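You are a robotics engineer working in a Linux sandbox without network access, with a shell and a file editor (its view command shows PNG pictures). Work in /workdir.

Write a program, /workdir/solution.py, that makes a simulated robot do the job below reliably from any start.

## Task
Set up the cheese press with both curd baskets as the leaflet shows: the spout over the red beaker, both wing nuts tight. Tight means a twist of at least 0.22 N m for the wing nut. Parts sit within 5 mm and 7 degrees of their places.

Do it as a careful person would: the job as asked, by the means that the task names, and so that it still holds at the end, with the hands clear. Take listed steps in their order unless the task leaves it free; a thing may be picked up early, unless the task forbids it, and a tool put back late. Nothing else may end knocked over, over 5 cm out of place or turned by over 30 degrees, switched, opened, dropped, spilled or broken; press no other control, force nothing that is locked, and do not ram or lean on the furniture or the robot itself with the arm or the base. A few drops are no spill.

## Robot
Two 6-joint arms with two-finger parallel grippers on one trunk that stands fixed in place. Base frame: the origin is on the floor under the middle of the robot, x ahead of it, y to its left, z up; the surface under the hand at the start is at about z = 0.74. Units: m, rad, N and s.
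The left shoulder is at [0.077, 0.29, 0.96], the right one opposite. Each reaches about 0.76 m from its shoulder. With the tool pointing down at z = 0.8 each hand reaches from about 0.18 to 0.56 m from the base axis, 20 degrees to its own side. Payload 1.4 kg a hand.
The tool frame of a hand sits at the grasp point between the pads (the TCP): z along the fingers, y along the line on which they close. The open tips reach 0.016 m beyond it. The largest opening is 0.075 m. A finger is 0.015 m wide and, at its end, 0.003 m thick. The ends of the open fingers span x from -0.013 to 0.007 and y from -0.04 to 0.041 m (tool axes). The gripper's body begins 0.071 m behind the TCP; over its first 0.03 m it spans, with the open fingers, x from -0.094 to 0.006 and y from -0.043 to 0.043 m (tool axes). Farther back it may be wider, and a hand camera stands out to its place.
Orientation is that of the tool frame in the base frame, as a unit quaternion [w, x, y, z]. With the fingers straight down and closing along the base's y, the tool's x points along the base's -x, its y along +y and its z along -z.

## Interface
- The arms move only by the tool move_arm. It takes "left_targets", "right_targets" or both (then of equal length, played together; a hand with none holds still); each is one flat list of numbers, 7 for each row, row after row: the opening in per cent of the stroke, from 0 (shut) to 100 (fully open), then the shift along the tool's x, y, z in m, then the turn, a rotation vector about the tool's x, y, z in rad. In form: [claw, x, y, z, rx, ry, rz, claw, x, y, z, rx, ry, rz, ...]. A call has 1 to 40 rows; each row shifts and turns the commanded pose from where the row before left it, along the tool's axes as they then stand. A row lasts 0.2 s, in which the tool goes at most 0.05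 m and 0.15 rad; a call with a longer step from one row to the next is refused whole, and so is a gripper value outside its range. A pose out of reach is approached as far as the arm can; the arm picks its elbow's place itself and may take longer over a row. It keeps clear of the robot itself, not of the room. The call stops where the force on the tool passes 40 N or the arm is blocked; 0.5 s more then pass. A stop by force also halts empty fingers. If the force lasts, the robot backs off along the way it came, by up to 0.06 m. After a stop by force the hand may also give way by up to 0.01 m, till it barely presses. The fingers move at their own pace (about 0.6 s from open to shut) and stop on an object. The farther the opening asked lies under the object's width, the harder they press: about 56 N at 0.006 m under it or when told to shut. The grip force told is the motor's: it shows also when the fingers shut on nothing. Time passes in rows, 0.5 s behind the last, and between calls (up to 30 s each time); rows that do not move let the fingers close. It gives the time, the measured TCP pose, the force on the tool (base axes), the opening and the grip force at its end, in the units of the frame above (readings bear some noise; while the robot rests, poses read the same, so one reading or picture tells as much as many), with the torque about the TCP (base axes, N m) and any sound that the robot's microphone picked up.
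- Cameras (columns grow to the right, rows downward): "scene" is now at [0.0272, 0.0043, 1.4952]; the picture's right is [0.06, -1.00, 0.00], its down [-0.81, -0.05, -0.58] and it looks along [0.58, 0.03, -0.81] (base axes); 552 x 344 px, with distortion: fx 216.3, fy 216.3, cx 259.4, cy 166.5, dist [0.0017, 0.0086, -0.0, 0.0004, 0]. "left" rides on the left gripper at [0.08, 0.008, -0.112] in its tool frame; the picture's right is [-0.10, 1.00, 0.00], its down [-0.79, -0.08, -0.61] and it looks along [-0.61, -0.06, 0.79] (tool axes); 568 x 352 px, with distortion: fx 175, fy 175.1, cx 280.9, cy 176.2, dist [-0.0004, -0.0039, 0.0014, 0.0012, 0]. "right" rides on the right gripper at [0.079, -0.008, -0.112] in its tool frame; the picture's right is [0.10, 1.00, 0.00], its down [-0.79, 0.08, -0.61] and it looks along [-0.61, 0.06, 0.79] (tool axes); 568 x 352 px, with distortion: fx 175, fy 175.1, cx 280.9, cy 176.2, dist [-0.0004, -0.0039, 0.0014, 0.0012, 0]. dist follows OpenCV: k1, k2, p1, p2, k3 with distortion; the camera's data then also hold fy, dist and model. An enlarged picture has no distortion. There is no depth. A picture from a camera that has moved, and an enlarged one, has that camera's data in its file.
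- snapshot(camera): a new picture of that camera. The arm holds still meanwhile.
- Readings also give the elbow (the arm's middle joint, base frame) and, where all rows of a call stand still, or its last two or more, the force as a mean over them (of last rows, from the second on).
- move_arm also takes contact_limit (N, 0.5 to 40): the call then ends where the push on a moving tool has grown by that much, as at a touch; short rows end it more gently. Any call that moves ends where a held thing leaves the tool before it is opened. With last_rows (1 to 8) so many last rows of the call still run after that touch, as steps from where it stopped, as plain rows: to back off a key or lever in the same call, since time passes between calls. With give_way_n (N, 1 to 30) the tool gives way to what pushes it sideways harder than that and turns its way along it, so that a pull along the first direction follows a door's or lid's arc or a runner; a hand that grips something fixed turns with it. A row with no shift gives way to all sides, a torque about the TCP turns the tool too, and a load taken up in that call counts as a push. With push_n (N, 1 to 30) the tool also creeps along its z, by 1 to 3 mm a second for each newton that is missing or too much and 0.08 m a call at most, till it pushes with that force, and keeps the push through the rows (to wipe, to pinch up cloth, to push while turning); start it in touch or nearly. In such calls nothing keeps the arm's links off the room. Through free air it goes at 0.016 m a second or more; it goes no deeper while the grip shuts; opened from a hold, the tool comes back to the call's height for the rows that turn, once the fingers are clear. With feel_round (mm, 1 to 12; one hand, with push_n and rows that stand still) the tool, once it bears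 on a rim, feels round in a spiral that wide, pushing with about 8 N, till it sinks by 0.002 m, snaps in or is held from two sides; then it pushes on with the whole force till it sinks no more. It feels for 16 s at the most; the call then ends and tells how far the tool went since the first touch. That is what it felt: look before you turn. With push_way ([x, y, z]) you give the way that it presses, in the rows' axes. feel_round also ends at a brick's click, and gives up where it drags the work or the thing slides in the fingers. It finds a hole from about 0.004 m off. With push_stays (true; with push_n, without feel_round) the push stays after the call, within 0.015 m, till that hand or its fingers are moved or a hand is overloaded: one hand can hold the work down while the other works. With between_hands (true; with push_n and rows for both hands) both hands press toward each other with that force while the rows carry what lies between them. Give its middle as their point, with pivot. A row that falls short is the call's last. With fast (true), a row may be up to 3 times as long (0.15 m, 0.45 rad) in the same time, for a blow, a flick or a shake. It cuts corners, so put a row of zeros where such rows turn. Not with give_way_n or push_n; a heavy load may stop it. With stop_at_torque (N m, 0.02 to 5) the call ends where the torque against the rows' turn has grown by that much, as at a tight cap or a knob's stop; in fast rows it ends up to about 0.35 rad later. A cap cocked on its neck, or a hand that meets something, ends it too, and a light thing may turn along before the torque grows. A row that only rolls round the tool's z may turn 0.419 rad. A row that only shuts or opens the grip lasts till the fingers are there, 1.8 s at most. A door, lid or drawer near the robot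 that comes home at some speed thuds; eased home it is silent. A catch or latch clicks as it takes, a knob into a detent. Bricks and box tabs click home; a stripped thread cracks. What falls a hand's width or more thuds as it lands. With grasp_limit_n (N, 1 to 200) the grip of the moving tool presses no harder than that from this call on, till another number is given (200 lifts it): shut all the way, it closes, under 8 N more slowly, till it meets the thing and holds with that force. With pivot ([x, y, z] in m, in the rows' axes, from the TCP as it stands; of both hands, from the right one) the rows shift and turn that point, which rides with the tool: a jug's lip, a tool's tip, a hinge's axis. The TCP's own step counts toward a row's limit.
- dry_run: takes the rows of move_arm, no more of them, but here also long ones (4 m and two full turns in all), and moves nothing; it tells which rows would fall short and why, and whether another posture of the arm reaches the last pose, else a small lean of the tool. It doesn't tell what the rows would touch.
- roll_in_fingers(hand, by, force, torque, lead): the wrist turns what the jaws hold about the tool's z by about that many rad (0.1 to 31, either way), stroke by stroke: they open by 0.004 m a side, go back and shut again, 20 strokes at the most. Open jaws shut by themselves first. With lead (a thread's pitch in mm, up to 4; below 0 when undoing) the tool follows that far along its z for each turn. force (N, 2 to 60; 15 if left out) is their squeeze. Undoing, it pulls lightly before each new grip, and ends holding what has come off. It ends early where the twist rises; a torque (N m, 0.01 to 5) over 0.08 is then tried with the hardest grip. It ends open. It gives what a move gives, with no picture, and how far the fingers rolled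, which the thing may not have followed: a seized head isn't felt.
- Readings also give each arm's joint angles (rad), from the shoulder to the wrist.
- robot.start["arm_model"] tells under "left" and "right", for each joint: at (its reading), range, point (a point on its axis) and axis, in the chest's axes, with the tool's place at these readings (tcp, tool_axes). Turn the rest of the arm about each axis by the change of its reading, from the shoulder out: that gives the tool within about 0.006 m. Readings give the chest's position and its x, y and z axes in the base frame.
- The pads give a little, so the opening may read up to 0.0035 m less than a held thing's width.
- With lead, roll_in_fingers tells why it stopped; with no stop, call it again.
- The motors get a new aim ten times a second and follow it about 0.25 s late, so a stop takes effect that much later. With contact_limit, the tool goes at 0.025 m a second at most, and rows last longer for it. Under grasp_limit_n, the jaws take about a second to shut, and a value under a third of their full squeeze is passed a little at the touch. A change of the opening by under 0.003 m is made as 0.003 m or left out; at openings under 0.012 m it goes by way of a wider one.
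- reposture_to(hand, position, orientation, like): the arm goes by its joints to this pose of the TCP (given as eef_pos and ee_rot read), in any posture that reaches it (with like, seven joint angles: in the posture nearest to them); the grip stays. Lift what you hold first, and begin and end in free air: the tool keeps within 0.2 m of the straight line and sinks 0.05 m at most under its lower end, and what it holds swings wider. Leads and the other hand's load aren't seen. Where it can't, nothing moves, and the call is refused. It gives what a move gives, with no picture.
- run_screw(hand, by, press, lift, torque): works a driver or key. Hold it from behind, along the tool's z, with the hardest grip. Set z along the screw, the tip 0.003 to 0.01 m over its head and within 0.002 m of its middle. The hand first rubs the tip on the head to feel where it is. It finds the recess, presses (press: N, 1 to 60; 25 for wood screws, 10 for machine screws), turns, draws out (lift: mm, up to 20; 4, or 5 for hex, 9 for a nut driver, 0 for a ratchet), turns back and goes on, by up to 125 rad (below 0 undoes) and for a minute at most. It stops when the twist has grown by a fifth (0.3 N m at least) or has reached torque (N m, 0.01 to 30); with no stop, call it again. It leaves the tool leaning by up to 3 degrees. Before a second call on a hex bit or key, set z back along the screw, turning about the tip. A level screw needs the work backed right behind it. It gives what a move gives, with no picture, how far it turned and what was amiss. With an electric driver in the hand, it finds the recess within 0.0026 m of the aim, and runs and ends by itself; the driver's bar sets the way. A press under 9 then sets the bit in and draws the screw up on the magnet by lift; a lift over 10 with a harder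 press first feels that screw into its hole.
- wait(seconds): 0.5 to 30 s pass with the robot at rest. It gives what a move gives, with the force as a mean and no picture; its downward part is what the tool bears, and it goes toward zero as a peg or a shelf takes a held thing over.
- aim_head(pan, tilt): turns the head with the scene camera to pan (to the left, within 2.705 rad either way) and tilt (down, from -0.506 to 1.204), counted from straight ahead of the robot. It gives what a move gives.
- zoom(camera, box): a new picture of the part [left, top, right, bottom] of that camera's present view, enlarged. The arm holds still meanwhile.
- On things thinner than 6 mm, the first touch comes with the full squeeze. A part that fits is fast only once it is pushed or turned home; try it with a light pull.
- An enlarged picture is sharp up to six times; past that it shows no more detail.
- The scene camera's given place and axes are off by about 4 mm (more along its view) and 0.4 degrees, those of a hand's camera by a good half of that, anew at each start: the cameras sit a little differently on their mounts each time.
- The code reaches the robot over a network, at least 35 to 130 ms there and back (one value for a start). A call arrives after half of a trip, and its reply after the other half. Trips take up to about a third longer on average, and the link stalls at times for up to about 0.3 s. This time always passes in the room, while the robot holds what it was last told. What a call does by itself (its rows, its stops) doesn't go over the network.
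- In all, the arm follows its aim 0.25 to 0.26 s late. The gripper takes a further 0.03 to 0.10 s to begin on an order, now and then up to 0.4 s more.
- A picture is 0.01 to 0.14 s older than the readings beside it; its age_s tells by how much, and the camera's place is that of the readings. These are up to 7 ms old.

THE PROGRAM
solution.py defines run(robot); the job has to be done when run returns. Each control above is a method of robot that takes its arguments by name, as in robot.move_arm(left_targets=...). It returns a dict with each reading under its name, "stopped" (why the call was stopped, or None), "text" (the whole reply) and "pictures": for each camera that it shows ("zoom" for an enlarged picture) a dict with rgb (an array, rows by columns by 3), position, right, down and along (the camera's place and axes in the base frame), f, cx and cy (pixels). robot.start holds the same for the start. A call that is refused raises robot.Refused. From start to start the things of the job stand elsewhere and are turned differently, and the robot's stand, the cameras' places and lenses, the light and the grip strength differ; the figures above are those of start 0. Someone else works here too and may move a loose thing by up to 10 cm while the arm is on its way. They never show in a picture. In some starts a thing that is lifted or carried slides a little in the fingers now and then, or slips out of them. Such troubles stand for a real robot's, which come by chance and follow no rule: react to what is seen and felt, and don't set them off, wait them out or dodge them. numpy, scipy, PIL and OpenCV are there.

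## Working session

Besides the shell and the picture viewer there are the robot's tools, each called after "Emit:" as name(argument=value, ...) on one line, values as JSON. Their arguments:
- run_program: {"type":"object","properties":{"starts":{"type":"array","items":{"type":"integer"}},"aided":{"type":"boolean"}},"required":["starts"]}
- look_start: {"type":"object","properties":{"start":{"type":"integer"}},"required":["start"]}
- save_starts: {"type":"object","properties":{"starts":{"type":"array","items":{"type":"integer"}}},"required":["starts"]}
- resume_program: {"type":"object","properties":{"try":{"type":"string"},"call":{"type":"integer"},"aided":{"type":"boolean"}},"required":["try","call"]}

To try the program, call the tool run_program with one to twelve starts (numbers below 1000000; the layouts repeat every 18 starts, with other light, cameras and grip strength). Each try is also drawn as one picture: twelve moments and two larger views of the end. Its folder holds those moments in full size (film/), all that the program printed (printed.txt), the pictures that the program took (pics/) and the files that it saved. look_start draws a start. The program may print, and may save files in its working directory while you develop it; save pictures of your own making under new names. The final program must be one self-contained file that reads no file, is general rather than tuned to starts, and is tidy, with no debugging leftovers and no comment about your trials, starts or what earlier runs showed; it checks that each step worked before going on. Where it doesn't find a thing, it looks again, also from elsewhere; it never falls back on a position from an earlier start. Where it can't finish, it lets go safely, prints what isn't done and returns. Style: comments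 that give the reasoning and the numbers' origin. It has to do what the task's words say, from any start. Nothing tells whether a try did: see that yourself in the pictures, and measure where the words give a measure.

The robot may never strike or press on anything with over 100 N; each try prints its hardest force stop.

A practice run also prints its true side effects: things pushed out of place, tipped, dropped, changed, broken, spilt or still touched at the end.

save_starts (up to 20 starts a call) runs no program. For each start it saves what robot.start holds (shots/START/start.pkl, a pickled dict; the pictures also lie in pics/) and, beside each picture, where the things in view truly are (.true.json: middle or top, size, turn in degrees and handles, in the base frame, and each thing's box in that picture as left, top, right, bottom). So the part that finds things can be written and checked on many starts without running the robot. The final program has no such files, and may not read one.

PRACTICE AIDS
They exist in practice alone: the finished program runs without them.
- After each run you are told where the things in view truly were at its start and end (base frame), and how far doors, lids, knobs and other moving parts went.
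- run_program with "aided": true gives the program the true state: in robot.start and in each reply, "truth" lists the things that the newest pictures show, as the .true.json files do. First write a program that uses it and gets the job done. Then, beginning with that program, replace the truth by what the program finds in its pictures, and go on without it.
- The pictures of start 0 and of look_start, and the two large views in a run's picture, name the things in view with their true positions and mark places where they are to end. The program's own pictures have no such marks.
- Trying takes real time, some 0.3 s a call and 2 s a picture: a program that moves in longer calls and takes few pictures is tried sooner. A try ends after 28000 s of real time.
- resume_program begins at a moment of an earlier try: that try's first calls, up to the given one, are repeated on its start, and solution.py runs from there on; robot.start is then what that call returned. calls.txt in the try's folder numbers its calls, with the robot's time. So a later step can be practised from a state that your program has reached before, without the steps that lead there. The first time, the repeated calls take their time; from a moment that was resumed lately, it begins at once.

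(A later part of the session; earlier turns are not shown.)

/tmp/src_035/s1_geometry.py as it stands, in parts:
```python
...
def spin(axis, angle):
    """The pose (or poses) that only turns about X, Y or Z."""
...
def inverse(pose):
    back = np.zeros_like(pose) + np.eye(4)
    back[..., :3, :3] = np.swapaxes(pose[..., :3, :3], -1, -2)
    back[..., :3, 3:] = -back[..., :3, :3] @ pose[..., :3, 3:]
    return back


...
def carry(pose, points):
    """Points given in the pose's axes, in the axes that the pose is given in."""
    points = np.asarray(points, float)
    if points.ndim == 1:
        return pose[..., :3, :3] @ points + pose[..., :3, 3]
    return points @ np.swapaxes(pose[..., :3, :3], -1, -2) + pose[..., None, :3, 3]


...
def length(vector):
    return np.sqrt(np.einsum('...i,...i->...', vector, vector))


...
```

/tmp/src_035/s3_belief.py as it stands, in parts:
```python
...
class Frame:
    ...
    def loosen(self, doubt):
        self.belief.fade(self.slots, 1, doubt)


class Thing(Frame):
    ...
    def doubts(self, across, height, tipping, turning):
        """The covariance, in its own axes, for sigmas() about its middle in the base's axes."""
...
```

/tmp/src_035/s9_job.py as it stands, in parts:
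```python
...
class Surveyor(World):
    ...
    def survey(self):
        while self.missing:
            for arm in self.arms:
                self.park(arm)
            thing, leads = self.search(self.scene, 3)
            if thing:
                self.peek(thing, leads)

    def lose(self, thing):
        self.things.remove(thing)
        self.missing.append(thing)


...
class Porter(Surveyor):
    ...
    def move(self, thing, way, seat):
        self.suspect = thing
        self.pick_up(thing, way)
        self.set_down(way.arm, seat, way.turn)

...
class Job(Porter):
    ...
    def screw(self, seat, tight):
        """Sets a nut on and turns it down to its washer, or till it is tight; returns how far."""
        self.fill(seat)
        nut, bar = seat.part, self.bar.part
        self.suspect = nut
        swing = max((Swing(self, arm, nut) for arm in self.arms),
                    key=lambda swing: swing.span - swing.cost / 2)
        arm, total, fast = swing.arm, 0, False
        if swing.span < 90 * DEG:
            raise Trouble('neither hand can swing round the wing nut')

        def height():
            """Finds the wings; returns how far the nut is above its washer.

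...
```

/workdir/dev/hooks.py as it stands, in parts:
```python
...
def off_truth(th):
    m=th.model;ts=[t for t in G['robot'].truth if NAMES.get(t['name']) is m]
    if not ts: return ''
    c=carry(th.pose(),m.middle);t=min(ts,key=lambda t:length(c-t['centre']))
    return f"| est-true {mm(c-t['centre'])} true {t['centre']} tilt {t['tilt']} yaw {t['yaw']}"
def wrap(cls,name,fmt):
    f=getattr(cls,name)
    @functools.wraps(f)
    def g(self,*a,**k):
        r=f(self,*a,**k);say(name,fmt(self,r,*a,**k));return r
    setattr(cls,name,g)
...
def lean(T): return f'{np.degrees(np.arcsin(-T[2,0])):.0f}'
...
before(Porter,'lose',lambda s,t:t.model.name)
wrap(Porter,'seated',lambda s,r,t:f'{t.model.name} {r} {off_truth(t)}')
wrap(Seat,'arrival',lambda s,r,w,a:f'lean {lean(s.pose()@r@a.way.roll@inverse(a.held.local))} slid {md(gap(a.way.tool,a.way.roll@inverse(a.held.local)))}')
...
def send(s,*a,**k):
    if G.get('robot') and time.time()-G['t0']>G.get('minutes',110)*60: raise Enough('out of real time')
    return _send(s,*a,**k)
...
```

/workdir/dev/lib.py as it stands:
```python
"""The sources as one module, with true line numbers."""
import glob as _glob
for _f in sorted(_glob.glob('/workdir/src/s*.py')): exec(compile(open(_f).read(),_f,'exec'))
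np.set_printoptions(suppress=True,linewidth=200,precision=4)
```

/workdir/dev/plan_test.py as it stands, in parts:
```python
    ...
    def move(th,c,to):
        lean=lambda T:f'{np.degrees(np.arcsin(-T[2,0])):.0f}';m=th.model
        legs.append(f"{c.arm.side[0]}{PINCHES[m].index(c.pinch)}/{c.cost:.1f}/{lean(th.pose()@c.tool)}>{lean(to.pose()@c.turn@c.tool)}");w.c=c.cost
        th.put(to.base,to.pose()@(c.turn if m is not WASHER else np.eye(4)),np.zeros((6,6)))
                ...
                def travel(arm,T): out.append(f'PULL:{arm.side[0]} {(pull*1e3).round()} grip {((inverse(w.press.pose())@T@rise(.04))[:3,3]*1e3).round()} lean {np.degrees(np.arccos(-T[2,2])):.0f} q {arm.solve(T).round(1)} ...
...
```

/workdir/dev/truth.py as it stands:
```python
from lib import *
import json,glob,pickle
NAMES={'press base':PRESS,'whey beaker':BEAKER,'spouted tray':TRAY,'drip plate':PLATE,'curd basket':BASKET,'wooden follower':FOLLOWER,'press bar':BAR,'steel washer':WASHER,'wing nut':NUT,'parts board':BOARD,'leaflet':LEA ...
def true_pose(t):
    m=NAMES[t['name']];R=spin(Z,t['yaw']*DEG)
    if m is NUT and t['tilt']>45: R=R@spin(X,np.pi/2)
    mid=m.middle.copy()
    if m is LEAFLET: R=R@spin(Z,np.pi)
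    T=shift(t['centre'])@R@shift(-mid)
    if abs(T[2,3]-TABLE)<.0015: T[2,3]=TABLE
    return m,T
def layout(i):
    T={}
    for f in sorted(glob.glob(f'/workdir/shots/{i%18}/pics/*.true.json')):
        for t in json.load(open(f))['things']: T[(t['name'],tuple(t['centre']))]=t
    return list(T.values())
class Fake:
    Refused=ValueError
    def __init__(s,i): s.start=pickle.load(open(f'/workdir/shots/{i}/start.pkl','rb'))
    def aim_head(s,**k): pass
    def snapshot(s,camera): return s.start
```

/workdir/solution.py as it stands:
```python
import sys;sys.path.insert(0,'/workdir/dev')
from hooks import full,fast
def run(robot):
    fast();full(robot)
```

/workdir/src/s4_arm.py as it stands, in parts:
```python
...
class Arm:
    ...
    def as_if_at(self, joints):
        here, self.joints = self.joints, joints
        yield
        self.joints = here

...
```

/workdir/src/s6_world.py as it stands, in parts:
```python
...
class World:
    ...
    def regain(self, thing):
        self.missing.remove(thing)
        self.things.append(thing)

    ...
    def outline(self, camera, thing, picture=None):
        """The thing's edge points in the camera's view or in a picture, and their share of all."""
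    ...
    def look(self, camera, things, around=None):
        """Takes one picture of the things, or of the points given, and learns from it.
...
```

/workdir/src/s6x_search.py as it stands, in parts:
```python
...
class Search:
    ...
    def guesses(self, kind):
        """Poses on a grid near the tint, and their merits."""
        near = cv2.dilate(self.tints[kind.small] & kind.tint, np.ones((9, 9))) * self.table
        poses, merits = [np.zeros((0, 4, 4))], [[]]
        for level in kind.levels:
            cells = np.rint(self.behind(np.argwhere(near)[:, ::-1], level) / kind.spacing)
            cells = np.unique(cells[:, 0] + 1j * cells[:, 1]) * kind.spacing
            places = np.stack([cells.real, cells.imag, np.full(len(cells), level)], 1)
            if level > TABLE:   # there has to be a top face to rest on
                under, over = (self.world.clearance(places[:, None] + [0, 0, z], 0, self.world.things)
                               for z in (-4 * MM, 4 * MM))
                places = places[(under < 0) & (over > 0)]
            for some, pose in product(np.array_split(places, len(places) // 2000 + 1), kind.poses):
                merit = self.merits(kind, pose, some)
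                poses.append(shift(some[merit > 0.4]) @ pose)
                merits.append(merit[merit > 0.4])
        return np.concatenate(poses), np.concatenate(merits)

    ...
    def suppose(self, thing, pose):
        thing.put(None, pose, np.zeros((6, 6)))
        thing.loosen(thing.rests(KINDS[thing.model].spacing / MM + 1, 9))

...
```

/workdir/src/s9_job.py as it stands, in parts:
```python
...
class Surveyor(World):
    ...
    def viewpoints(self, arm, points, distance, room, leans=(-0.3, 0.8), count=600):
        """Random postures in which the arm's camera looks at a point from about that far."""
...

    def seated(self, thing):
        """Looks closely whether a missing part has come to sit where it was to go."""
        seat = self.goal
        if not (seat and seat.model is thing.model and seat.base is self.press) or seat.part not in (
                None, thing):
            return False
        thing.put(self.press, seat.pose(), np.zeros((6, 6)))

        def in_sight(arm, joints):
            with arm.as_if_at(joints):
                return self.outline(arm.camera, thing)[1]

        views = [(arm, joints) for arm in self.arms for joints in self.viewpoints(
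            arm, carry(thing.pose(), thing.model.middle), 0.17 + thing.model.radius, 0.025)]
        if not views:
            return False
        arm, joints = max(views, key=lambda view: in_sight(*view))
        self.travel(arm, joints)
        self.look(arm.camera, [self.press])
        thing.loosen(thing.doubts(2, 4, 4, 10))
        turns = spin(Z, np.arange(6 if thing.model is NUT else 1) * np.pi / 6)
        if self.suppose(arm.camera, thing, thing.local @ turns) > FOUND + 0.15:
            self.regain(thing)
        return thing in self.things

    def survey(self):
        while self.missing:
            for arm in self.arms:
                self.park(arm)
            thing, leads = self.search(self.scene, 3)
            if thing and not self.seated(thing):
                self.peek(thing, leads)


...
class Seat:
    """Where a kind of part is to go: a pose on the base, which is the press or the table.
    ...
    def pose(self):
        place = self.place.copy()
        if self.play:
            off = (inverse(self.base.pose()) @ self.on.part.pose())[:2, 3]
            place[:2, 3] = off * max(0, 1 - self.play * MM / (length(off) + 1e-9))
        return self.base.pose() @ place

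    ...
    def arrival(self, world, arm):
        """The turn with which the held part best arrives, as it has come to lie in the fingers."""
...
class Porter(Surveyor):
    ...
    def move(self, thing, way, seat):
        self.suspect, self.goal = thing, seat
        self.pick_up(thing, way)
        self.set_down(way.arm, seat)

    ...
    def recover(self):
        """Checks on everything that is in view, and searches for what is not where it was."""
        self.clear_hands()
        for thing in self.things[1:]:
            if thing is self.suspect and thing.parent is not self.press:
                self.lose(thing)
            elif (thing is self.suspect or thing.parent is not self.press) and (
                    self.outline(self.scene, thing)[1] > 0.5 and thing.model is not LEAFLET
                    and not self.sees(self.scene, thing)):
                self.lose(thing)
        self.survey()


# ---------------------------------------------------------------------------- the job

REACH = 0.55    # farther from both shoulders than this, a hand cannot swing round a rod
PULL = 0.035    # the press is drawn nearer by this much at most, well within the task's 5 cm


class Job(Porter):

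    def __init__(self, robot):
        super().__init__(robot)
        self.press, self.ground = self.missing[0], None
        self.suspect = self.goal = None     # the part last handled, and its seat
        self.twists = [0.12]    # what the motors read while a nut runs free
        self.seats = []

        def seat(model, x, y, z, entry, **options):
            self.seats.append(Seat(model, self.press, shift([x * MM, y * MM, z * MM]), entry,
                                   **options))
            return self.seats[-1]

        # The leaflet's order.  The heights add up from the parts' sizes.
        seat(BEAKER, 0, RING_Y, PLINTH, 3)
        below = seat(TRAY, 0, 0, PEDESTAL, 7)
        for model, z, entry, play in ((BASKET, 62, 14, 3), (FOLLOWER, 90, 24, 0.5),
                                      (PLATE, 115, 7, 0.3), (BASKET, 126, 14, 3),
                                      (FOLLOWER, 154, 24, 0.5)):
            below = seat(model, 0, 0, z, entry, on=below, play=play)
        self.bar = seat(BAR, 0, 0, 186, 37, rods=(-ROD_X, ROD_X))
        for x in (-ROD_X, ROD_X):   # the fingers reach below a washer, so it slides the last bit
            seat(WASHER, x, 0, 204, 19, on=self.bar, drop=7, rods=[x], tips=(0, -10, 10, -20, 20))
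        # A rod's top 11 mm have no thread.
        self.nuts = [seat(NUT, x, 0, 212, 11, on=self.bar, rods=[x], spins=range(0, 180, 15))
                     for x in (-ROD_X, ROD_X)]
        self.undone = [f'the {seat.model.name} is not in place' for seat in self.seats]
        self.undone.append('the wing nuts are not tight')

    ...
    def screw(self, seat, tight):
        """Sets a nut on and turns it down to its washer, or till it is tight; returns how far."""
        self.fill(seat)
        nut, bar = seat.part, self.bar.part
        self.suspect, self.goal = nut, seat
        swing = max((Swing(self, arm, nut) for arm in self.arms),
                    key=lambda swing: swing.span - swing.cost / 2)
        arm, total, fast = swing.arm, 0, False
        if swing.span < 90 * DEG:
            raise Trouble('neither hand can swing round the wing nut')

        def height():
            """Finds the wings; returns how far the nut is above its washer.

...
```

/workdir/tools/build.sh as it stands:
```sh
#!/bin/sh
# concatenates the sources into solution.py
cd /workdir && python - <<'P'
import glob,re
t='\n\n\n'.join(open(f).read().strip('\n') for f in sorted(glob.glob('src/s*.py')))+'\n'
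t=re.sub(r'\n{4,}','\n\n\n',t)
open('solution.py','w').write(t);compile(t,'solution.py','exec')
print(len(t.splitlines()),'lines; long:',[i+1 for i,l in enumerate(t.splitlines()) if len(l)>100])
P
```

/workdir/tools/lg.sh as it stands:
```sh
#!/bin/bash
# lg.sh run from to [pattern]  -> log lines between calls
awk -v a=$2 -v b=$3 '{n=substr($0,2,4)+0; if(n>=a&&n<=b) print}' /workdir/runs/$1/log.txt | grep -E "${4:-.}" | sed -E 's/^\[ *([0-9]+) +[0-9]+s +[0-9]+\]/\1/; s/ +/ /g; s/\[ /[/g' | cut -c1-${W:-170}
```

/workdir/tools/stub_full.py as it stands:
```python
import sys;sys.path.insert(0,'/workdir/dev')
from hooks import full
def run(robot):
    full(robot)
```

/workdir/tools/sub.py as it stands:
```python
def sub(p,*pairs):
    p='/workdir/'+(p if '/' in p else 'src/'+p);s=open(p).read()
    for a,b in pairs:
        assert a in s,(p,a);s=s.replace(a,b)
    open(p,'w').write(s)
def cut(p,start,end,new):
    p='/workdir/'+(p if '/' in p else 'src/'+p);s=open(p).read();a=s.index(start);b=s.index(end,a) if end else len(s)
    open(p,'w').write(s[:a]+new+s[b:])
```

```bash
cd /workdir && python - <<'E'
import sys;sys.path.insert(0,'tools')
from sub import *
cut('s9_job.py',"    def seated(self, thing):","    def survey(self):","")
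sub('s9_job.py',("            if thing and not self.seated(thing):\n","            if thing:\n"),
("        self.suspect, self.goal = thing, seat\n","        self.suspect = thing\n"),
("        self.suspect, self.goal = nut, seat\n","        self.suspect = nut\n"),
("""        self.suspect = self.goal = None     # the part last handled, and its seat
""","""        self.suspect = None     # the part last handled
"""),
("""                self.lose(thing)
        self.survey()
""","""                self.lose(thing)
        for seat in self.seats:
            thing = self.suspect
            if (thing in self.missing and seat.model is thing.model and seat.part in (None, thing)
                    and (not seat.on or seat.on.part)
                    and length((thing.pose() - seat.pose())[:3, 3]) < 0.09):
                self.look_in(seat, thing)
        self.survey()

    def look_in(self, seat, thing):
        \"\"\"A part that was lost near its seat may well sit in it.\"\"\"
        def in_sight(arm, joints):
            with arm.as_if_at(joints):
                return self.outline(arm.camera, thing)[1]

        thing.put(self.press, seat.pose(), np.zeros((6, 6)))
        self.regain(thing)
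        score = 0
        try:
            views = [(arm, joints) for arm in self.arms for joints in self.viewpoints(
                arm, carry(seat.pose(), thing.model.middle), 0.19 + thing.model.radius, 0.025)]
            if views:
                arm, joints = max(views, key=lambda view: in_sight(*view))
                self.travel(arm, joints)
                self.look(arm.camera, [self.press])
                thing.loosen(thing.doubts(2, 4, 4, 10))
                turns = spin(Z, np.arange(6 if thing.model is NUT else 1) * np.pi / 6)
                score = self.suppose(arm.camera, thing, thing.local @ turns)
        finally:
            if score < FOUND + 0.15:    # the parts below it have like edges
                self.lose(thing)
"""))
sub('s6x_search.py',("""                               for z in (-4 * MM, 4 * MM))
                places = places[(under < 0) & (over > 0)]""","""                               for z in (-4 * MM, 10 * MM))
                places = places[(under < 0) & (over > 8 * MM)]"""))
sub('dev/hooks.py',("wrap(Porter,'seated',lambda s,r,t:f'{t.model.name} {r} {off_truth(t)}')","wrap(Porter,'look_in',lambda s,r,seat,t:f'{t.model.name} {t in s.things} {off_truth(t)}')"))
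sub('dev/plan_test.py',("""        legs.append(""","""        a=c.arm;a.way=c;c.roll=np.eye(4);a.held=th;th.put(a,a.pose()@inverse(c.tool),np.zeros((6,6)));c.turn=to.arrival(w,a);a.held=a.way=None
        legs.append("""),("{lean(th.pose()@c.tool)}>",">"))
E
tools/both.sh dev/plan_test.py "0 1 2 3 4 5 6 7 8" "9 10 11 12 13 14 15 16 17" | cut -c1-220
```

```text
0 win:r0/3.9/>-55 win:r0/4.5/>75 sw l170 sw l170 6s
1 was:r0/3.1/>45 win:r0/0.5/>-0+l0/1.4/>35 sw l130 sw l170 11s
2 win:r0/3.3/>-50 win:l1/2.4/>-15+l0/2.0/>55 sw l170 sw l170 9s
3 bar:r0/0.3/>-0+l1/1.9/>35 was:l0/3.4/>50 win:r0/3.1/>-50 win:r0/0.6/>-5+l0/2.2/>-40 sw l150 sw l170 10s
4 bar:r0/0.3/>-0+l0/1.9/>35 win:l0/0.9/>-5+l0/2.0/>55 sw l125 sw l160 10s
5 sw l170 sw r160 6s
/workdir/dev/plan_test.py:15: RuntimeWarning: invalid value encountered in arcsin
  lean=lambda T:f'{np.degrees(np.arcsin(-T[2,0])):.0f}';m=th.model
6 bar:r0/0.4/>-0+r3/4.1/>50 was:r0/3.9/>60 win:r0/3.5/>nan win:r0/3.9/>85 sw l140 sw r140 7s
7 PULL:r [-31. -17.   0.] grip [ 91.  -3. 107.] lean 60 q [ 0.3  0.5  0.4 -1.9  0.5  0.3] free 41 bar:r0/0.7/>20+l1/2.8/>-40 was:r0/3.4/>50 win:r0/2.3/>45+r0/2.6/>70 sw l140 sw r140 9s
8 bar:r0/0.4/>-0+l0/1.4/>20 win:l0/4.3/>nan sw l150 sw l170 8s
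9 win:r0/4.1/>85 sw l150 sw l170 7s
10 ASIDE:l0/5.3/>-15 sw r170 sw l170 10s
11 bar:r2/3.2/>50 was:l0/3.8/>55 win:l0/1.4/>30+l0/2.2/>60 sw l170 sw l160 8s
12 bar:r0/0.9/>-0+l0/0.9/>20 sw l140 sw l170 8s
13 PULL:l [-33.  12.   0.] grip [-92.  -1. 107.] lean 60 q [-0.8  0.3  0.7 -1.8  0.8  0.6] free 50 bar:r3/4.1/>50 was:r0/4.1/>60 win:r0/0.4/>-0+r0/2.5/>65 win:r0/1.5/>40+r0/2.2/>60 sw l130 sw l170 13s
/workdir/dev/plan_test.py:15: RuntimeWarning: invalid value encountered in arcsin
  lean=lambda T:f'{np.degrees(np.arcsin(-T[2,0])):.0f}';m=th.model
14 bar:r3/4.1/>45 win:l0/5.1/>nan win:r0/1.3/>-15+r0/2.4/>-55 sw l170 sw l170 9s
15 bar:r1/0.8/>10+l0/2.2/>35 win:r0/4.0/>80 sw l140 sw l170 7s
16 PULL:l [-32.  15.   0.] grip [-89.   4. 107.] lean 60 q [-0.3  0.3  0.7 -1.7 -0.8 -0.7] free 50 was:r0/3.4/>50 win:r0/0.8/>25+r0/2.3/>65 sw l140 sw l170 9s
17 win:r1/2.3/>-20+r0/2.5/>65 sw l170 sw l170 10s
```

```bash
cd /workdir && grep -h "END cpu" runs/035_start*/log.txt runs/030*/log.txt; cp tools/stub_full.py solution.py; sed -i "s/G.get('minutes',110)/G.get('minutes',130)/" dev/hooks.py
```

```text
[ 844   907s 1326] END cpu 89 MB 557
[1568  1638s 2380] END cpu 162 MB 621
[ 889   981s 1427] END cpu 91 MB 417
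[1213  1379s 1831] END cpu 138 MB 464
[1081  1259s 1631] END cpu 142 MB 460
[ 966  1071s 1546] END cpu 101 MB 467
[ 867   966s 1340] END cpu 86 MB 359
[1242  1318s 1827] END cpu 214 MB 871
```

Emit:
run_program(starts=[38,41,43,44,45,48,51,52], aided=true)

```text
start 38: the program ran to its end; ended at 705 s after 729 calls; force stops 0; side effects: curd nut is still touched; picture: runs/036_start38/film.png
truly, at the start (base frame, m): press base middle [0.368, 0.137, 0.851], turned 178.0 degrees; whey beaker middle [0.335, 0.47, 0.756], turned 92.0 degrees; spouted tray middle [0.24, -0.052, 0.749], turned -98.0 degrees; drip plate middle [0.421, -0.04, 0.752], turned -86.0 degrees; curd basket middle [0.361, 0.315, 0.766], turned 88.0 degrees; wooden follower middle [0.247, 0.615, 0.756], turned -179.0 degrees; curd basket middle [0.463, 0.475, 0.766], turned -121.0 degrees; wooden follower middle [0.514, 0.318, 0.756], turned -112.0 degrees; press bar middle [0.425, -0.355, 0.749], turned 6.0 degrees; steel washer middle [0.373, -0.194, 0.757], turned -92.0 degrees; steel washer middle [0.42, -0.195, 0.757], turned -92.0 degrees; wing nut middle [0.187, 0.05, 0.748], turned 147.0 degrees; wing nut middle [0.591, -0.121, 0.748], turned -75.0 degrees; parts board middle [0.348, -0.193, 0.748], turned -92.0 degrees; leaflet middle [0.706, 0.182, 0.873], turned -93.0 degrees
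truly, at the end (base frame, m): press base middle [0.368, 0.137, 0.851], turned 178.0 degrees; whey beaker middle [0.37, 0.196, 0.779], turned 51.0 degrees; spouted tray middle [0.366, 0.123, 0.807], turned 179.0 degrees; drip plate middle [0.367, 0.112, 0.867], turned -89.0 degrees; curd basket middle [0.367, 0.112, 0.828], turned 72.0 degrees; wooden follower middle [0.368, 0.113, 0.846], turned 70.0 degrees; curd basket middle [0.367, 0.114, 0.892], turned -156.0 degrees; wooden follower middle [0.367, 0.114, 0.91], turned 166.0 degrees; press bar middle [0.368, 0.113, 0.935], turned -2.0 degrees; steel washer middle [0.455, 0.111, 0.945], turned -61.0 degrees; steel washer middle [0.278, 0.115, 0.945], turned -100.0 degrees; wing nut middle [0.187, 0.05, 0.748], turned 147.0 degrees; wing nut middle [0.563, -0.135, 0.99], turned -76.0 degrees; parts board middle [0.347, -0.193, 0.748], turned -92.0 degrees; leaflet middle [0.706, 0.182, 0.873], turned -93.0 degrees
Trouble: the wing nut has slid too far in the fingers.
Trouble: the wing nut has slid too far in the fingers.
Trouble: the wing nut has slid too far in the fingers.
Trouble: the wing nut has slid too far in the fingers.
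Trouble: the wing nut has slid too far in the fingers.
Trouble: the wing nut has slid too far in the fingers.
Given up: six tries have failed.
Not done: the wing nut is not in place; the wing nut is not in place; the wing nuts are not tight.

start 41: the program ran to its end; ended at 612 s after 565 calls; force stops 0; side effects: curd washer is still touched; picture: runs/036_start41/film.png
truly, at the start (base frame, m): press base middle [0.444, 0.059, 0.851], turned 89.0 degrees; whey beaker middle [0.593, 0.113, 0.756], turned -152.0 degrees; spouted tray middle [0.404, -0.16, 0.749], turned -87.0 degrees; drip plate middle [0.638, -0.062, 0.752], turned -112.0 degrees; curd basket middle [0.41, 0.289, 0.766], turned -93.0 degrees; wooden follower middle [0.431, 0.435, 0.756], turned 109.0 degrees; curd basket middle [0.566, 0.293, 0.766], turned -111.0 degrees; wooden follower middle [0.673, 0.436, 0.756], turned 65.0 degrees; press bar middle [0.485, -0.335, 0.749], turned 3.0 degrees; steel washer middle [0.484, -0.269, 0.757], turned -90.0 degrees; steel washer middle [0.531, -0.269, 0.757], turned -90.0 degrees; wing nut middle [0.574, -0.205, 0.748], turned -151.0 degrees; wing nut middle [0.624, -0.271, 0.748], turned -153.0 degrees; parts board middle [0.459, -0.269, 0.748], turned -90.0 degrees
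truly, at the end (base frame, m): press base middle [0.444, 0.059, 0.851], turned 89.0 degrees; whey beaker middle [0.505, 0.056, 0.779], turned -124.0 degrees; spouted tray middle [0.432, 0.059, 0.807], turned 89.0 degrees; drip plate middle [0.424, 0.061, 0.867], turned -105.0 degrees; curd basket middle [0.421, 0.059, 0.828], turned -150.0 degrees; wooden follower middle [0.423, 0.06, 0.846], turned 58.0 degrees; curd basket middle [0.422, 0.059, 0.892], turned -167.0 degrees; wooden follower middle [0.422, 0.059, 0.91], turned 44.0 degrees; press bar middle [0.419, 0.06, 0.935], turned 89.0 degrees; steel washer middle [0.483, -0.269, 0.757], turned -90.0 degrees; steel washer middle [0.521, -0.269, 0.921], turned -91.0 degrees; wing nut middle [0.574, -0.205, 0.748], turned -151.0 degrees; wing nut middle [0.624, -0.271, 0.748], turned -153.0 degrees; parts board middle [0.458, -0.269, 0.748], turned -90.0 degrees; leaflet middle [0.857, 0.003, 0.873], turned -99.0 degrees
Trouble: the washer has slid too far in the fingers.
Trouble: the washer has slid too far in the fingers.
Trouble: the washer has slid too far in the fingers.
Trouble: the washer has slid too far in the fingers.
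Trouble: the washer has slid too far in the fingers.
Trouble: the washer has slid too far in the fingers.
Given up: six tries have failed.
Not done: the washer is not in place; the washer is not in place; the wing nut is not in place; the wing nut is not in place; the wing nuts are not tight.

start 43: the program ran to its end; ended at 1331 s after 1225 calls; force stops 0; side effects: curd nut is still touched; picture: runs/036_start43/film.png
truly, at the start (base frame, m): press base middle [0.526, 0.05, 0.851], turned -90.0 degrees; whey beaker middle [0.341, 0.142, 0.756], turned 155.0 degrees; spouted tray middle [0.42, -0.151, 0.749], turned -86.0 degrees; drip plate middle [0.647, -0.155, 0.752], turned 84.0 degrees; curd basket middle [0.385, 0.316, 0.766], turned 2.0 degrees; wooden follower middle [0.382, 0.474, 0.756], turned -30.0 degrees; curd basket middle [0.596, 0.243, 0.766], turned -159.0 degrees; wooden follower middle [0.623, 0.407, 0.756], turned 83.0 degrees; press bar middle [0.493, -0.438, 0.749], turned -62.0 degrees; steel washer middle [0.468, -0.254, 0.757], turned -89.0 degrees; steel washer middle [0.515, -0.253, 0.757], turned -89.0 degrees; wing nut middle [0.545, -0.126, 0.748], turned 120.0 degrees; wing nut middle [0.352, -0.35, 0.748], turned 38.0 degrees; parts board middle [0.443, -0.255, 0.748], turned -89.0 degrees
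truly, at the end (base frame, m): press base middle [0.515, 0.028, 0.851], turned -95.0 degrees; whey beaker middle [0.457, 0.032, 0.779], turned -121.0 degrees; spouted tray middle [0.528, 0.027, 0.807], turned -95.0 degrees; drip plate middle [0.54, 0.025, 0.867], turned 110.0 degrees; curd basket middle [0.538, 0.026, 0.828], turned -109.0 degrees; wooden follower middle [0.539, 0.025, 0.846], turned -36.0 degrees; curd basket middle [0.541, 0.025, 0.892], turned -143.0 degrees; wooden follower middle [0.539, 0.024, 0.91], turned 48.0 degrees; press bar middle [0.538, 0.026, 0.935], turned 85.0 degrees; steel washer middle [0.532, -0.062, 0.945], turned -116.0 degrees; steel washer middle [0.546, 0.113, 0.945], turned 22.0 degrees; wing nut middle [0.542, -0.127, 0.799], turned 121.0 degrees; wing nut middle [0.532, -0.062, 0.958], turned -38.0 degrees; parts board middle [0.443, -0.255, 0.748], turned -89.0 degrees; leaflet middle [0.853, 0.054, 0.873], turned -85.0 degrees
Trouble: the drip plate is not where it was.
Trouble: the right arm was short of its aim.
Trouble: the right arm was short of its aim.
Trouble: the right arm was short of its aim.
Trouble: the right arm was short of its aim.
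Trouble: the right arm was short of its aim.
Trouble: the wing nut has slid too far in the fingers.
Trouble: the wing nut has slid too far in the fingers.
ENOUGH too many troubles

start 44: the program ran to its end; ended at 635 s after 585 calls; force stops 0; side effects: curd washer is still touched; picture: runs/036_start44/film.png
truly, at the start (base frame, m): press base middle [0.446, 0.204, 0.851], turned -79.0 degrees; whey beaker middle [0.279, 0.246, 0.756], turned 130.0 degrees; spouted tray middle [0.407, 0.002, 0.749], turned -85.0 degrees; drip plate middle [0.334, -0.265, 0.752], turned -83.0 degrees; curd basket middle [0.336, 0.471, 0.766], turned 155.0 degrees; wooden follower middle [0.32, 0.655, 0.756], turned -40.0 degrees; curd basket middle [0.52, 0.421, 0.766], turned 3.0 degrees; wooden follower middle [0.617, 0.556, 0.756], turned -119.0 degrees; press bar middle [0.506, -0.235, 0.749], turned -103.0 degrees; steel washer middle [0.336, -0.113, 0.757], turned -96.0 degrees; steel washer middle [0.383, -0.117, 0.757], turned -96.0 degrees; wing nut middle [0.274, -0.116, 0.756], turned -51.0 degrees; wing nut middle [0.283, 0.035, 0.748], turned -9.0 degrees; parts board middle [0.311, -0.11, 0.748], turned -96.0 degrees
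truly, at the end (base frame, m): press base middle [0.446, 0.204, 0.851], turned -79.0 degrees; whey beaker middle [0.387, 0.194, 0.779], turned -139.0 degrees; spouted tray middle [0.459, 0.208, 0.807], turned -79.0 degrees; drip plate middle [0.471, 0.211, 0.867], turned -21.0 degrees; curd basket middle [0.468, 0.21, 0.828], turned 70.0 degrees; wooden follower middle [0.47, 0.21, 0.846], turned -99.0 degrees; curd basket middle [0.471, 0.209, 0.892], turned -29.0 degrees; wooden follower middle [0.47, 0.209, 0.91], turned -139.0 degrees; press bar middle [0.469, 0.209, 0.935], turned 100.0 degrees; steel washer middle [0.453, 0.295, 0.945], turned -24.0 degrees; steel washer middle [0.372, -0.113, 0.898], turned -95.0 degrees; wing nut middle [0.271, -0.114, 0.756], turned -51.0 degrees; wing nut middle [0.283, 0.035, 0.748], turned -9.0 degrees; parts board middle [0.309, -0.11, 0.748], turned -95.0 degrees
Trouble: the washer has slid too far in the fingers.
Trouble: the washer has slid too far in the fingers.
Trouble: the washer has slid too far in the fingers.
Trouble: the washer has slid too far in the fingers.
Trouble: the washer has slid too far in the fingers.
Trouble: the washer has slid too far in the fingers.
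Given up: six tries have failed.
Not done: the washer is not in place; the wing nut is not in place; the wing nut is not in place; the wing nuts are not tight.

start 45: the program ran to its end; ended at 522 s after 556 calls; force stops 0; side effects: curd washer is still touched; picture: runs/036_start45/film.png
truly, at the start (base frame, m): press base middle [0.38, 0.067, 0.851], turned -10.0 degrees; whey beaker middle [0.317, 0.27, 0.756], turned 166.0 degrees; spouted tray middle [0.233, -0.132, 0.749], turned -97.0 degrees; drip plate middle [0.456, -0.124, 0.752], turned -81.0 degrees; curd basket middle [0.21, 0.293, 0.766], turned -175.0 degrees; wooden follower middle [0.278, 0.448, 0.756], turned 136.0 degrees; curd basket middle [0.455, 0.264, 0.766], turned 109.0 degrees; wooden follower middle [0.526, 0.427, 0.756], turned -2.0 degrees; press bar middle [0.339, -0.338, 0.749], turned -173.0 degrees; steel washer middle [0.356, -0.24, 0.757], turned -88.0 degrees; steel washer middle [0.403, -0.238, 0.757], turned -88.0 degrees; wing nut middle [0.239, -0.408, 0.748], turned 170.0 degrees; wing nut middle [0.547, -0.229, 0.748], turned 145.0 degrees; parts board middle [0.331, -0.24, 0.748], turned -88.0 degrees; leaflet middle [0.707, 0.081, 0.873], turned -80.0 degrees
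truly, at the end (base frame, m): press base middle [0.38, 0.067, 0.851], turned -10.0 degrees; whey beaker middle [0.368, 0.01, 0.779], turned 55.0 degrees; spouted tray middle [0.383, 0.08, 0.807], turned -10.0 degrees; drip plate middle [0.385, 0.089, 0.867], turned -84.0 degrees; curd basket middle [0.385, 0.09, 0.892], turned -93.0 degrees; wooden follower middle [0.386, 0.09, 0.846], turned -15.0 degrees; curd basket middle [0.384, 0.09, 0.828], turned 93.0 degrees; wooden follower middle [0.385, 0.091, 0.91], turned -42.0 degrees; press bar middle [0.385, 0.091, 0.935], turned -10.0 degrees; steel washer middle [0.356, -0.24, 0.757], turned -88.0 degrees; steel washer middle [0.379, -0.241, 1.018], turned -87.0 degrees; wing nut middle [0.239, -0.408, 0.748], turned 170.0 degrees; wing nut middle [0.547, -0.229, 0.748], turned 145.0 degrees; parts board middle [0.331, -0.24, 0.748], turned -88.0 degrees
Trouble: the washer has slid too far in the fingers.
Trouble: the washer has slid too far in the fingers.
Trouble: the washer has slid too far in the fingers.
Trouble: the washer has slid too far in the fingers.
Trouble: the washer has slid too far in the fingers.
Trouble: the washer has slid too far in the fingers.
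Given up: six tries have failed.
Not done: the washer is not in place; the washer is not in place; the wing nut is not in place; the wing nut is not in place; the wing nuts are not tight.

start 48: the program ran to its end; ended at 1298 s after 1162 calls; force stops 0; side effects: none; picture: runs/036_start48/film.png
truly, at the start (base frame, m): press base middle [0.469, 0.103, 0.851], turned -9.0 degrees; whey beaker middle [0.266, 0.124, 0.756], turned 55.0 degrees; spouted tray middle [0.323, -0.116, 0.749], turned -92.0 degrees; drip plate middle [0.541, -0.119, 0.752], turned -90.0 degrees; curd basket middle [0.355, 0.326, 0.766], turned 96.0 degrees; wooden follower middle [0.291, 0.499, 0.756], turned -62.0 degrees; curd basket middle [0.483, 0.357, 0.766], turned -107.0 degrees; wooden follower middle [0.46, 0.566, 0.756], turned 50.0 degrees; press bar middle [0.425, -0.275, 0.749], turned -1.0 degrees; steel washer middle [0.42, -0.218, 0.757], turned -90.0 degrees; steel washer middle [0.467, -0.218, 0.757], turned -90.0 degrees; wing nut middle [0.481, -0.404, 0.748], turned -131.0 degrees; wing nut middle [0.288, -0.351, 0.748], turned 44.0 degrees; parts board middle [0.395, -0.218, 0.748], turned -90.0 degrees
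truly, at the end (base frame, m): press base middle [0.47, 0.102, 0.851], turned -10.0 degrees; whey beaker middle [0.46, 0.045, 0.779], turned 6.0 degrees; spouted tray middle [0.472, 0.116, 0.807], turned -15.0 degrees; drip plate middle [0.474, 0.126, 0.867], turned -89.0 degrees; curd basket middle [0.474, 0.126, 0.828], turned 111.0 degrees; wooden follower middle [0.474, 0.126, 0.846], turned -122.0 degrees; curd basket middle [0.475, 0.125, 0.892], turned -134.0 degrees; wooden follower middle [0.474, 0.125, 0.91], turned 0.0 degrees; press bar middle [0.475, 0.127, 0.935], turned -10.0 degrees; steel washer middle [0.561, 0.111, 0.942], turned -23.0 degrees; steel washer middle [0.388, 0.141, 0.949], turned -128.0 degrees; wing nut middle [0.481, -0.404, 0.748], turned -131.0 degrees; wing nut middle [0.559, 0.126, 0.954], turned 72.0 degrees
Trouble: the right arm was stopped in row 3 (right hand): the held thing left the tool; the commanded pose is now the measured one.
Trouble: the wing nut is not seen on its rod.
Trouble: the wing nut is not where it was.
Trouble: a wing nut is not found.
Trouble: a wing nut is not found.
Trouble: a wing nut is not found.
Given up: six tries have failed.
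Not done: the wing nut is not in place; the wing nut is not in place; the wing nuts are not tight.

start 51: the program ran to its end; ended at 1587 s after 1438 calls; force stops 0; side effects: none; picture: runs/036_start51/film.png
truly, at the start (base frame, m): press base middle [0.465, 0.16, 0.851], turned -88.0 degrees; whey beaker middle [0.286, 0.47, 0.756], turned -174.0 degrees; spouted tray middle [0.347, -0.063, 0.749], turned -100.0 degrees; drip plate middle [0.625, -0.057, 0.752], turned -98.0 degrees; curd basket middle [0.387, 0.359, 0.766], turned -100.0 degrees; wooden follower middle [0.29, 0.579, 0.756], turned 70.0 degrees; curd basket middle [0.511, 0.386, 0.766], turned -177.0 degrees; wooden follower middle [0.5, 0.589, 0.756], turned -18.0 degrees; press bar middle [0.537, -0.318, 0.749], turned -104.0 degrees; steel washer middle [0.364, -0.176, 0.757], turned -81.0 degrees; steel washer middle [0.411, -0.169, 0.757], turned -81.0 degrees; wing nut middle [0.47, -0.046, 0.748], turned 108.0 degrees; wing nut middle [0.279, 0.069, 0.748], turned -25.0 degrees; parts board middle [0.34, -0.18, 0.748], turned -81.0 degrees
truly, at the end (base frame, m): press base middle [0.464, 0.161, 0.851], turned -89.0 degrees; whey beaker middle [0.405, 0.161, 0.779], turned 107.0 degrees; spouted tray middle [0.477, 0.163, 0.807], turned -89.0 degrees; drip plate middle [0.489, 0.161, 0.866], turned -88.0 degrees; curd basket middle [0.488, 0.162, 0.827], turned -136.0 degrees; wooden follower middle [0.489, 0.162, 0.845], turned 1.0 degrees; curd basket middle [0.488, 0.162, 0.891], turned 81.0 degrees; wooden follower middle [0.489, 0.162, 0.909], turned -57.0 degrees; press bar middle [0.487, 0.163, 0.934], turned 91.0 degrees; steel washer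 middle [0.486, 0.25, 0.943], turned -63.0 degrees; steel washer middle [0.489, 0.074, 0.944], turned -32.0 degrees; wing nut middle [0.486, 0.25, 0.956], turned -64.0 degrees; wing nut middle [0.49, 0.074, 0.956], turned 106.0 degrees
Trouble: the right arm was stopped in row 8 (right hand): the held thing left the tool; the commanded pose is now the measured one.
The press is set up.

start 52: the program ran to its end; ended at 1035 s after 941 calls; force stops 0; side effects: curd nut is still touched; picture: runs/036_start52/film.png
truly, at the start (base frame, m): press base middle [0.495, 0.032, 0.851], turned 4.0 degrees; whey beaker middle [0.286, 0.049, 0.756], turned -23.0 degrees; spouted tray middle [0.303, -0.157, 0.749], turned -84.0 degrees; drip plate middle [0.459, -0.155, 0.752], turned -177.0 degrees; curd basket middle [0.304, 0.227, 0.766], turned -7.0 degrees; wooden follower middle [0.359, 0.384, 0.756], turned -135.0 degrees; curd basket middle [0.426, 0.245, 0.766], turned -92.0 degrees; wooden follower middle [0.565, 0.255, 0.756], turned 6.0 degrees; press bar middle [0.382, -0.427, 0.749], turned 23.0 degrees; steel washer middle [0.425, -0.289, 0.757], turned -71.0 degrees; steel washer middle [0.469, -0.273, 0.757], turned -71.0 degrees; wing nut middle [0.609, -0.236, 0.748], turned 96.0 degrees; wing nut middle [0.259, -0.319, 0.748], turned 27.0 degrees; parts board middle [0.401, -0.297, 0.748], turned -71.0 degrees
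truly, at the end (base frame, m): press base middle [0.466, 0.039, 0.851], turned -3.0 degrees; whey beaker middle [0.463, -0.02, 0.779], turned -17.0 degrees; spouted tray middle [0.467, 0.053, 0.807], turned -3.0 degrees; drip plate middle [0.469, 0.063, 0.867], turned -132.0 degrees; curd basket middle [0.466, 0.062, 0.892], turned 79.0 degrees; wooden follower middle [0.468, 0.062, 0.846], turned -108.0 degrees; curd basket middle [0.467, 0.063, 0.828], turned -70.0 degrees; wooden follower middle [0.465, 0.062, 0.91], turned -18.0 degrees; press bar middle [0.468, 0.063, 0.935], turned -3.0 degrees; steel washer middle [0.555, 0.058, 0.945], turned 15.0 degrees; steel washer middle [0.38, 0.068, 0.945], turned 16.0 degrees; wing nut middle [0.594, -0.239, 0.908], turned 96.0 degrees; wing nut middle [0.556, 0.058, 0.957], turned 68.0 degrees; parts board middle [0.401, -0.297, 0.748], turned -71.0 degrees; leaflet middle [0.757, -0.016, 0.873], turned -91.0 degrees
Trouble: the wing nut has slid too far in the fingers.
Trouble: the wing nut has slid too far in the fingers.
Trouble: the wing nut has slid too far in the fingers.
Trouble: the wing nut has slid too far in the fingers.
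Trouble: the wing nut has slid too far in the fingers.
Trouble: the wing nut has slid too far in the fingers.
Given up: six tries have failed.
Not done: the wing nut is not in place; the wing nuts are not tight.
```

```bash
cd /workdir; for s in 38 41 44 45 52; do echo == $s; W=210 tools/lg.sh 036_start$s 0 3000 | grep -m1 -B5 -A0 "TROUBLE the .* slid"; done
```

```text
== 38
701 fit right wing nut n=285 sc=0.87 d=[-0.1 -0. -0.3] [-0. -0. 0.] chi=0.7 sig=[0.3 0.4 0.4]
704 settle right miss [0.3 -0.3 -2. ] 0.20
712 lower right above 1.1 miss [-0.6 -0.4 -1.1] F [-2.3, -0.7, 3.7]
713 grip right 0.0 -> 42.9 30.3N
715 fit right wing nut n=252 sc=0.89 d=[0.1 -0.5 -0. ] [3.4 0.8 -0.1] chi=1.2 sig=[1.6 1.7 1.5]
715 !! TROUBLE the wing nut has slid too far in the fingers @ arrival:153 < set_down:260 < move:212
== 41
536 fit right washer n=112 sc=0.98 d=[-0.4 0. 0.2] [0.1 0.1 -0. ] chi=1.1 sig=[0.5 0.5 0.6]
537 settle right miss [-0.3 0.8 -0.6] 0.11
541 lower right above -0.8 miss [0.6 -0.8 0.8] F [-7.9, -0.1, 1.5]
542 grip right 0.0 -> 22.1 21.5N
546 fit right washer n=97 sc=0.95 d=[-0.4 0.6 0.6] [0. 0.3 -0. ] chi=0.6 sig=[1.5 1.5 1.6]
546 !! TROUBLE the washer has slid too far in the fingers @ arrival:153 < set_down:260 < move:212
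== 44
565 fit left washer n=110 sc=0.97 d=[-0.4 -0.5 0.9] [-0.2 -0. -0.1] chi=2.8 sig=[0.4 0.5 0.6]
566 settle left miss [-0.1 0.6 -2. ] 0.20
571 lower left above -0.5 miss [0.9 0.5 0.5] F [1.0, -1.4, 0.8]
572 grip left 0.0 -> 22.7 23.6N
574 fit left washer n=100 sc=0.91 d=[-0.3 -0.1 -0.2] [-0.3 -0.1 0. ] chi=0.2 sig=[1.5 1.5 1.5]
574 !! TROUBLE the washer has slid too far in the fingers @ arrival:153 < set_down:260 < move:212
== 45
536 fit right washer n=114 sc=0.99 d=[-0.3 -0.6 0. ] [0. 0.1 -0.1] chi=1.6 sig=[0.5 0.5 0.6]
537 settle right miss [0.8 0.2 -0.1] 0.24
541 lower right above -0.1 miss [0.7 -1.4 0.1] F [5.2, -0.2, -0.4]
542 grip right 0.0 -> 21.6 21.7N
544 fit right washer n=100 sc=0.97 d=[-0.8 0.9 1.2] [0.1 -0.9 -0. ] chi=1.1 sig=[1.5 1.5 1.6]
544 !! TROUBLE the washer has slid too far in the fingers @ arrival:153 < set_down:260 < move:212
== 52
914 fit right wing nut n=266 sc=0.85 d=[-0.2 0.2 -0.6] [-0. 0. 0.1] chi=1.5 sig=[0.4 0.4 0.4]
916 settle right miss [-0.2 -0.3 -1. ] 0.32
920 lower right above 0.0 miss [2.2 0.3 -0. ] F [-3.4, -1.8, 1.3]
921 grip right 0.0 -> 42.6 31.0N
925 fit right wing nut n=241 sc=0.84 d=[0.3 -0.1 -0.4] [11.8 1.5 0.4] chi=4.0 sig=[1.6 1.7 1.5]
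925 !! TROUBLE the wing nut has slid too far in the fingers @ arrival:153 < set_down:260 < move:212
```

```bash
cd /workdir && grep -h "arrival" runs/036_start*/log.txt | wc -l; for s in 38 41 43 44 45 48 51 52; do grep -E ">> move (washer|wing)|arrival" runs/036_start$s/log.txt | grep -A1 ">> move" | sed -E 's/^\[ *([0-9]+) +[0-9]+s +[0-9]+\]/\1/; s/ +/ /g' | grep -v '^--' | cut -c1-150; echo; done | head -70
```

```text
123
556 >> move washer [ 0.372 -0.182 0.756] left pinch 0 cost 2.5 lean 35 to press [0.457 0.122 0.943]
573 arrival lean 24 slid [ 2.2 -0.1 1.7] [-0. 0.4 0.2]
610 >> move washer [ 0.419 -0.183 0.756] right pinch 0 cost 2.0 lean 20 to press [0.281 0.128 0.945]
627 arrival lean 20 slid [-1.5 -0.5 1.1] [-0.1 -0.2 0.1]
695 >> move wing nut [ 0.601 -0.106 0.748] right pinch 0 cost 3.0 lean 40 to press [0.456 0.123 0.951]
715 !! TROUBLE the wing nut has slid too far in the fingers @ arrival:153 < set_down:260 < move:212

528 >> move washer [ 0.529 -0.26 0.756] right pinch 0 cost 2.1 lean 20 to press [ 0.418 -0.019 0.945]
546 !! TROUBLE the washer has slid too far in the fingers @ arrival:153 < set_down:260 < move:212

606 >> move washer [ 0.515 -0.246 0.756] right pinch 0 cost 3.7 lean 45 to press [0.546 0.126 0.944]
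619 arrival lean 54 slid [ 0.8 -0.1 1. ] [-0.2 0.2 -0.2]
656 >> move washer [ 0.468 -0.247 0.756] right pinch 0 cost 2.4 lean 35 to press [ 0.519 -0.048 0.945]
670 arrival lean 35 slid [2. 0.3 0.2] [ 0.2 -0. 0.3]
705 >> move wing nut [ 0.344 -0.334 0.748] right pinch 0 cost 2.2 lean -30 to press [ 0.518 -0.048 0.952]
723 arrival lean 60 slid [-0.6 0.3 3.1] [ 0.8 -0.2 0.3]
1193 >> move wing nut [ 0.534 -0.125 0.748] right pinch 0 cost 3.0 lean 50 to chassis [0.363 0.018 0.748]
1223 !! TROUBLE the wing nut has slid too far in the fingers @ arrival:153 < set_down:260 < move:212

508 >> move washer [ 0.335 -0.116 0.756] left pinch 0 cost 2.0 lean 20 to press [0.453 0.292 0.944]
525 arrival lean 9 slid [ 0.3 -0.1 2.1] [0.2 0.2 0.1]
559 >> move washer [ 0.382 -0.121 0.756] left pinch 0 cost 2.1 lean 20 to press [0.486 0.119 0.943]
574 !! TROUBLE the washer has slid too far in the fingers @ arrival:153 < set_down:260 < move:212

531 >> move washer [ 0.402 -0.234 0.756] right pinch 0 cost 2.2 lean 20 to press [0.298 0.11 0.944]
544 !! TROUBLE the washer has slid too far in the fingers @ arrival:153 < set_down:260 < move:212

560 >> move washer [ 0.465 -0.217 0.756] right pinch 0 cost 2.5 lean 35 to press [0.388 0.143 0.943]
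576 arrival lean 34 slid [2. 0.1 1.9] [-0.1 0.3 0.3]
658 >> move washer [ 0.418 -0.217 0.756] left pinch 0 cost 2.8 lean 40 to press [0.56 0.115 0.941]
686 arrival lean 39 slid [ 0.9 -0.2 1.6] [ 0.4 0.2 -0.2]
724 >> move wing nut [ 0.278 -0.343 0.749] right pinch 0 cost 2.2 lean -30 to press [0.561 0.115 0.949]
748 arrival lean 57 slid [-0.9 0.8 3.2] [4.2 2.2 2.8]
826 >> move wing nut [0.566 0.108 0.958] left pinch 0 cost 4.3 lean 55 to press [0.562 0.112 0.95 ]

573 >> move washer [ 0.363 -0.173 0.756] left pinch 0 cost 2.2 lean 30 to press [0.487 0.253 0.943]
588 arrival lean 20 slid [ 2.5 -0.3 0.2] [-0.8 -0. 0.6]
664 >> move washer [ 0.41 -0.166 0.756] left pinch 0 cost 2.3 lean 30 to press [0.492 0.076 0.943]
679 arrival lean 18 slid [2.7 0.1 1.7] [ 0.6 1. -0.4]
750 >> move wing nut [0.283 0.082 0.748] left pinch 0 cost 2.8 lean -5 to press [0.492 0.076 0.951]
769 arrival lean 85 slid [-1.1 1. 3.4] [ 9. -0.1 0.8]
1034 >> move wing nut [ 0.457 -0.046 0.748] right pinch 0 cost 3.9 lean 5 to press [0.488 0.252 0.951]
1056 arrival lean 85 slid [-0.3 -0.1 2.4] [ 0.7 -0.6 0.5]

502 >> move washer [ 0.467 -0.273 0.756] right pinch 0 cost 2.1 lean 30 to press [0.381 0.068 0.945]
517 arrival lean 30 slid [-0.4 0. 1. ] [-0.4 -0.3 0.1]
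576 >> move washer [ 0.423 -0.288 0.756] right pinch 0 cost 3.3 lean 50 to press [0.556 0.059 0.942]
590 arrival lean 50 slid [0.2 0. 0. ] [-0.1 -0.1 0.2]
621 >> move wing nut [ 0.252 -0.31 0.748] right pinch 0 cost 2.6 lean -25 to press [0.556 0.059 0.95 ]
638 arrival lean 64 slid [-1.7 0.9 0.6] [4.7 0.8 2. ]
905 >> move wing nut [ 0.595 -0.236 0.748] right pinch 0 cost 0.9 lean 25 to chassis [ 0.381 -0.115 0.748]
925 !! TROUBLE the wing nut has slid too far in the fingers @ arrival:153 < set_down:260 < move:212
```

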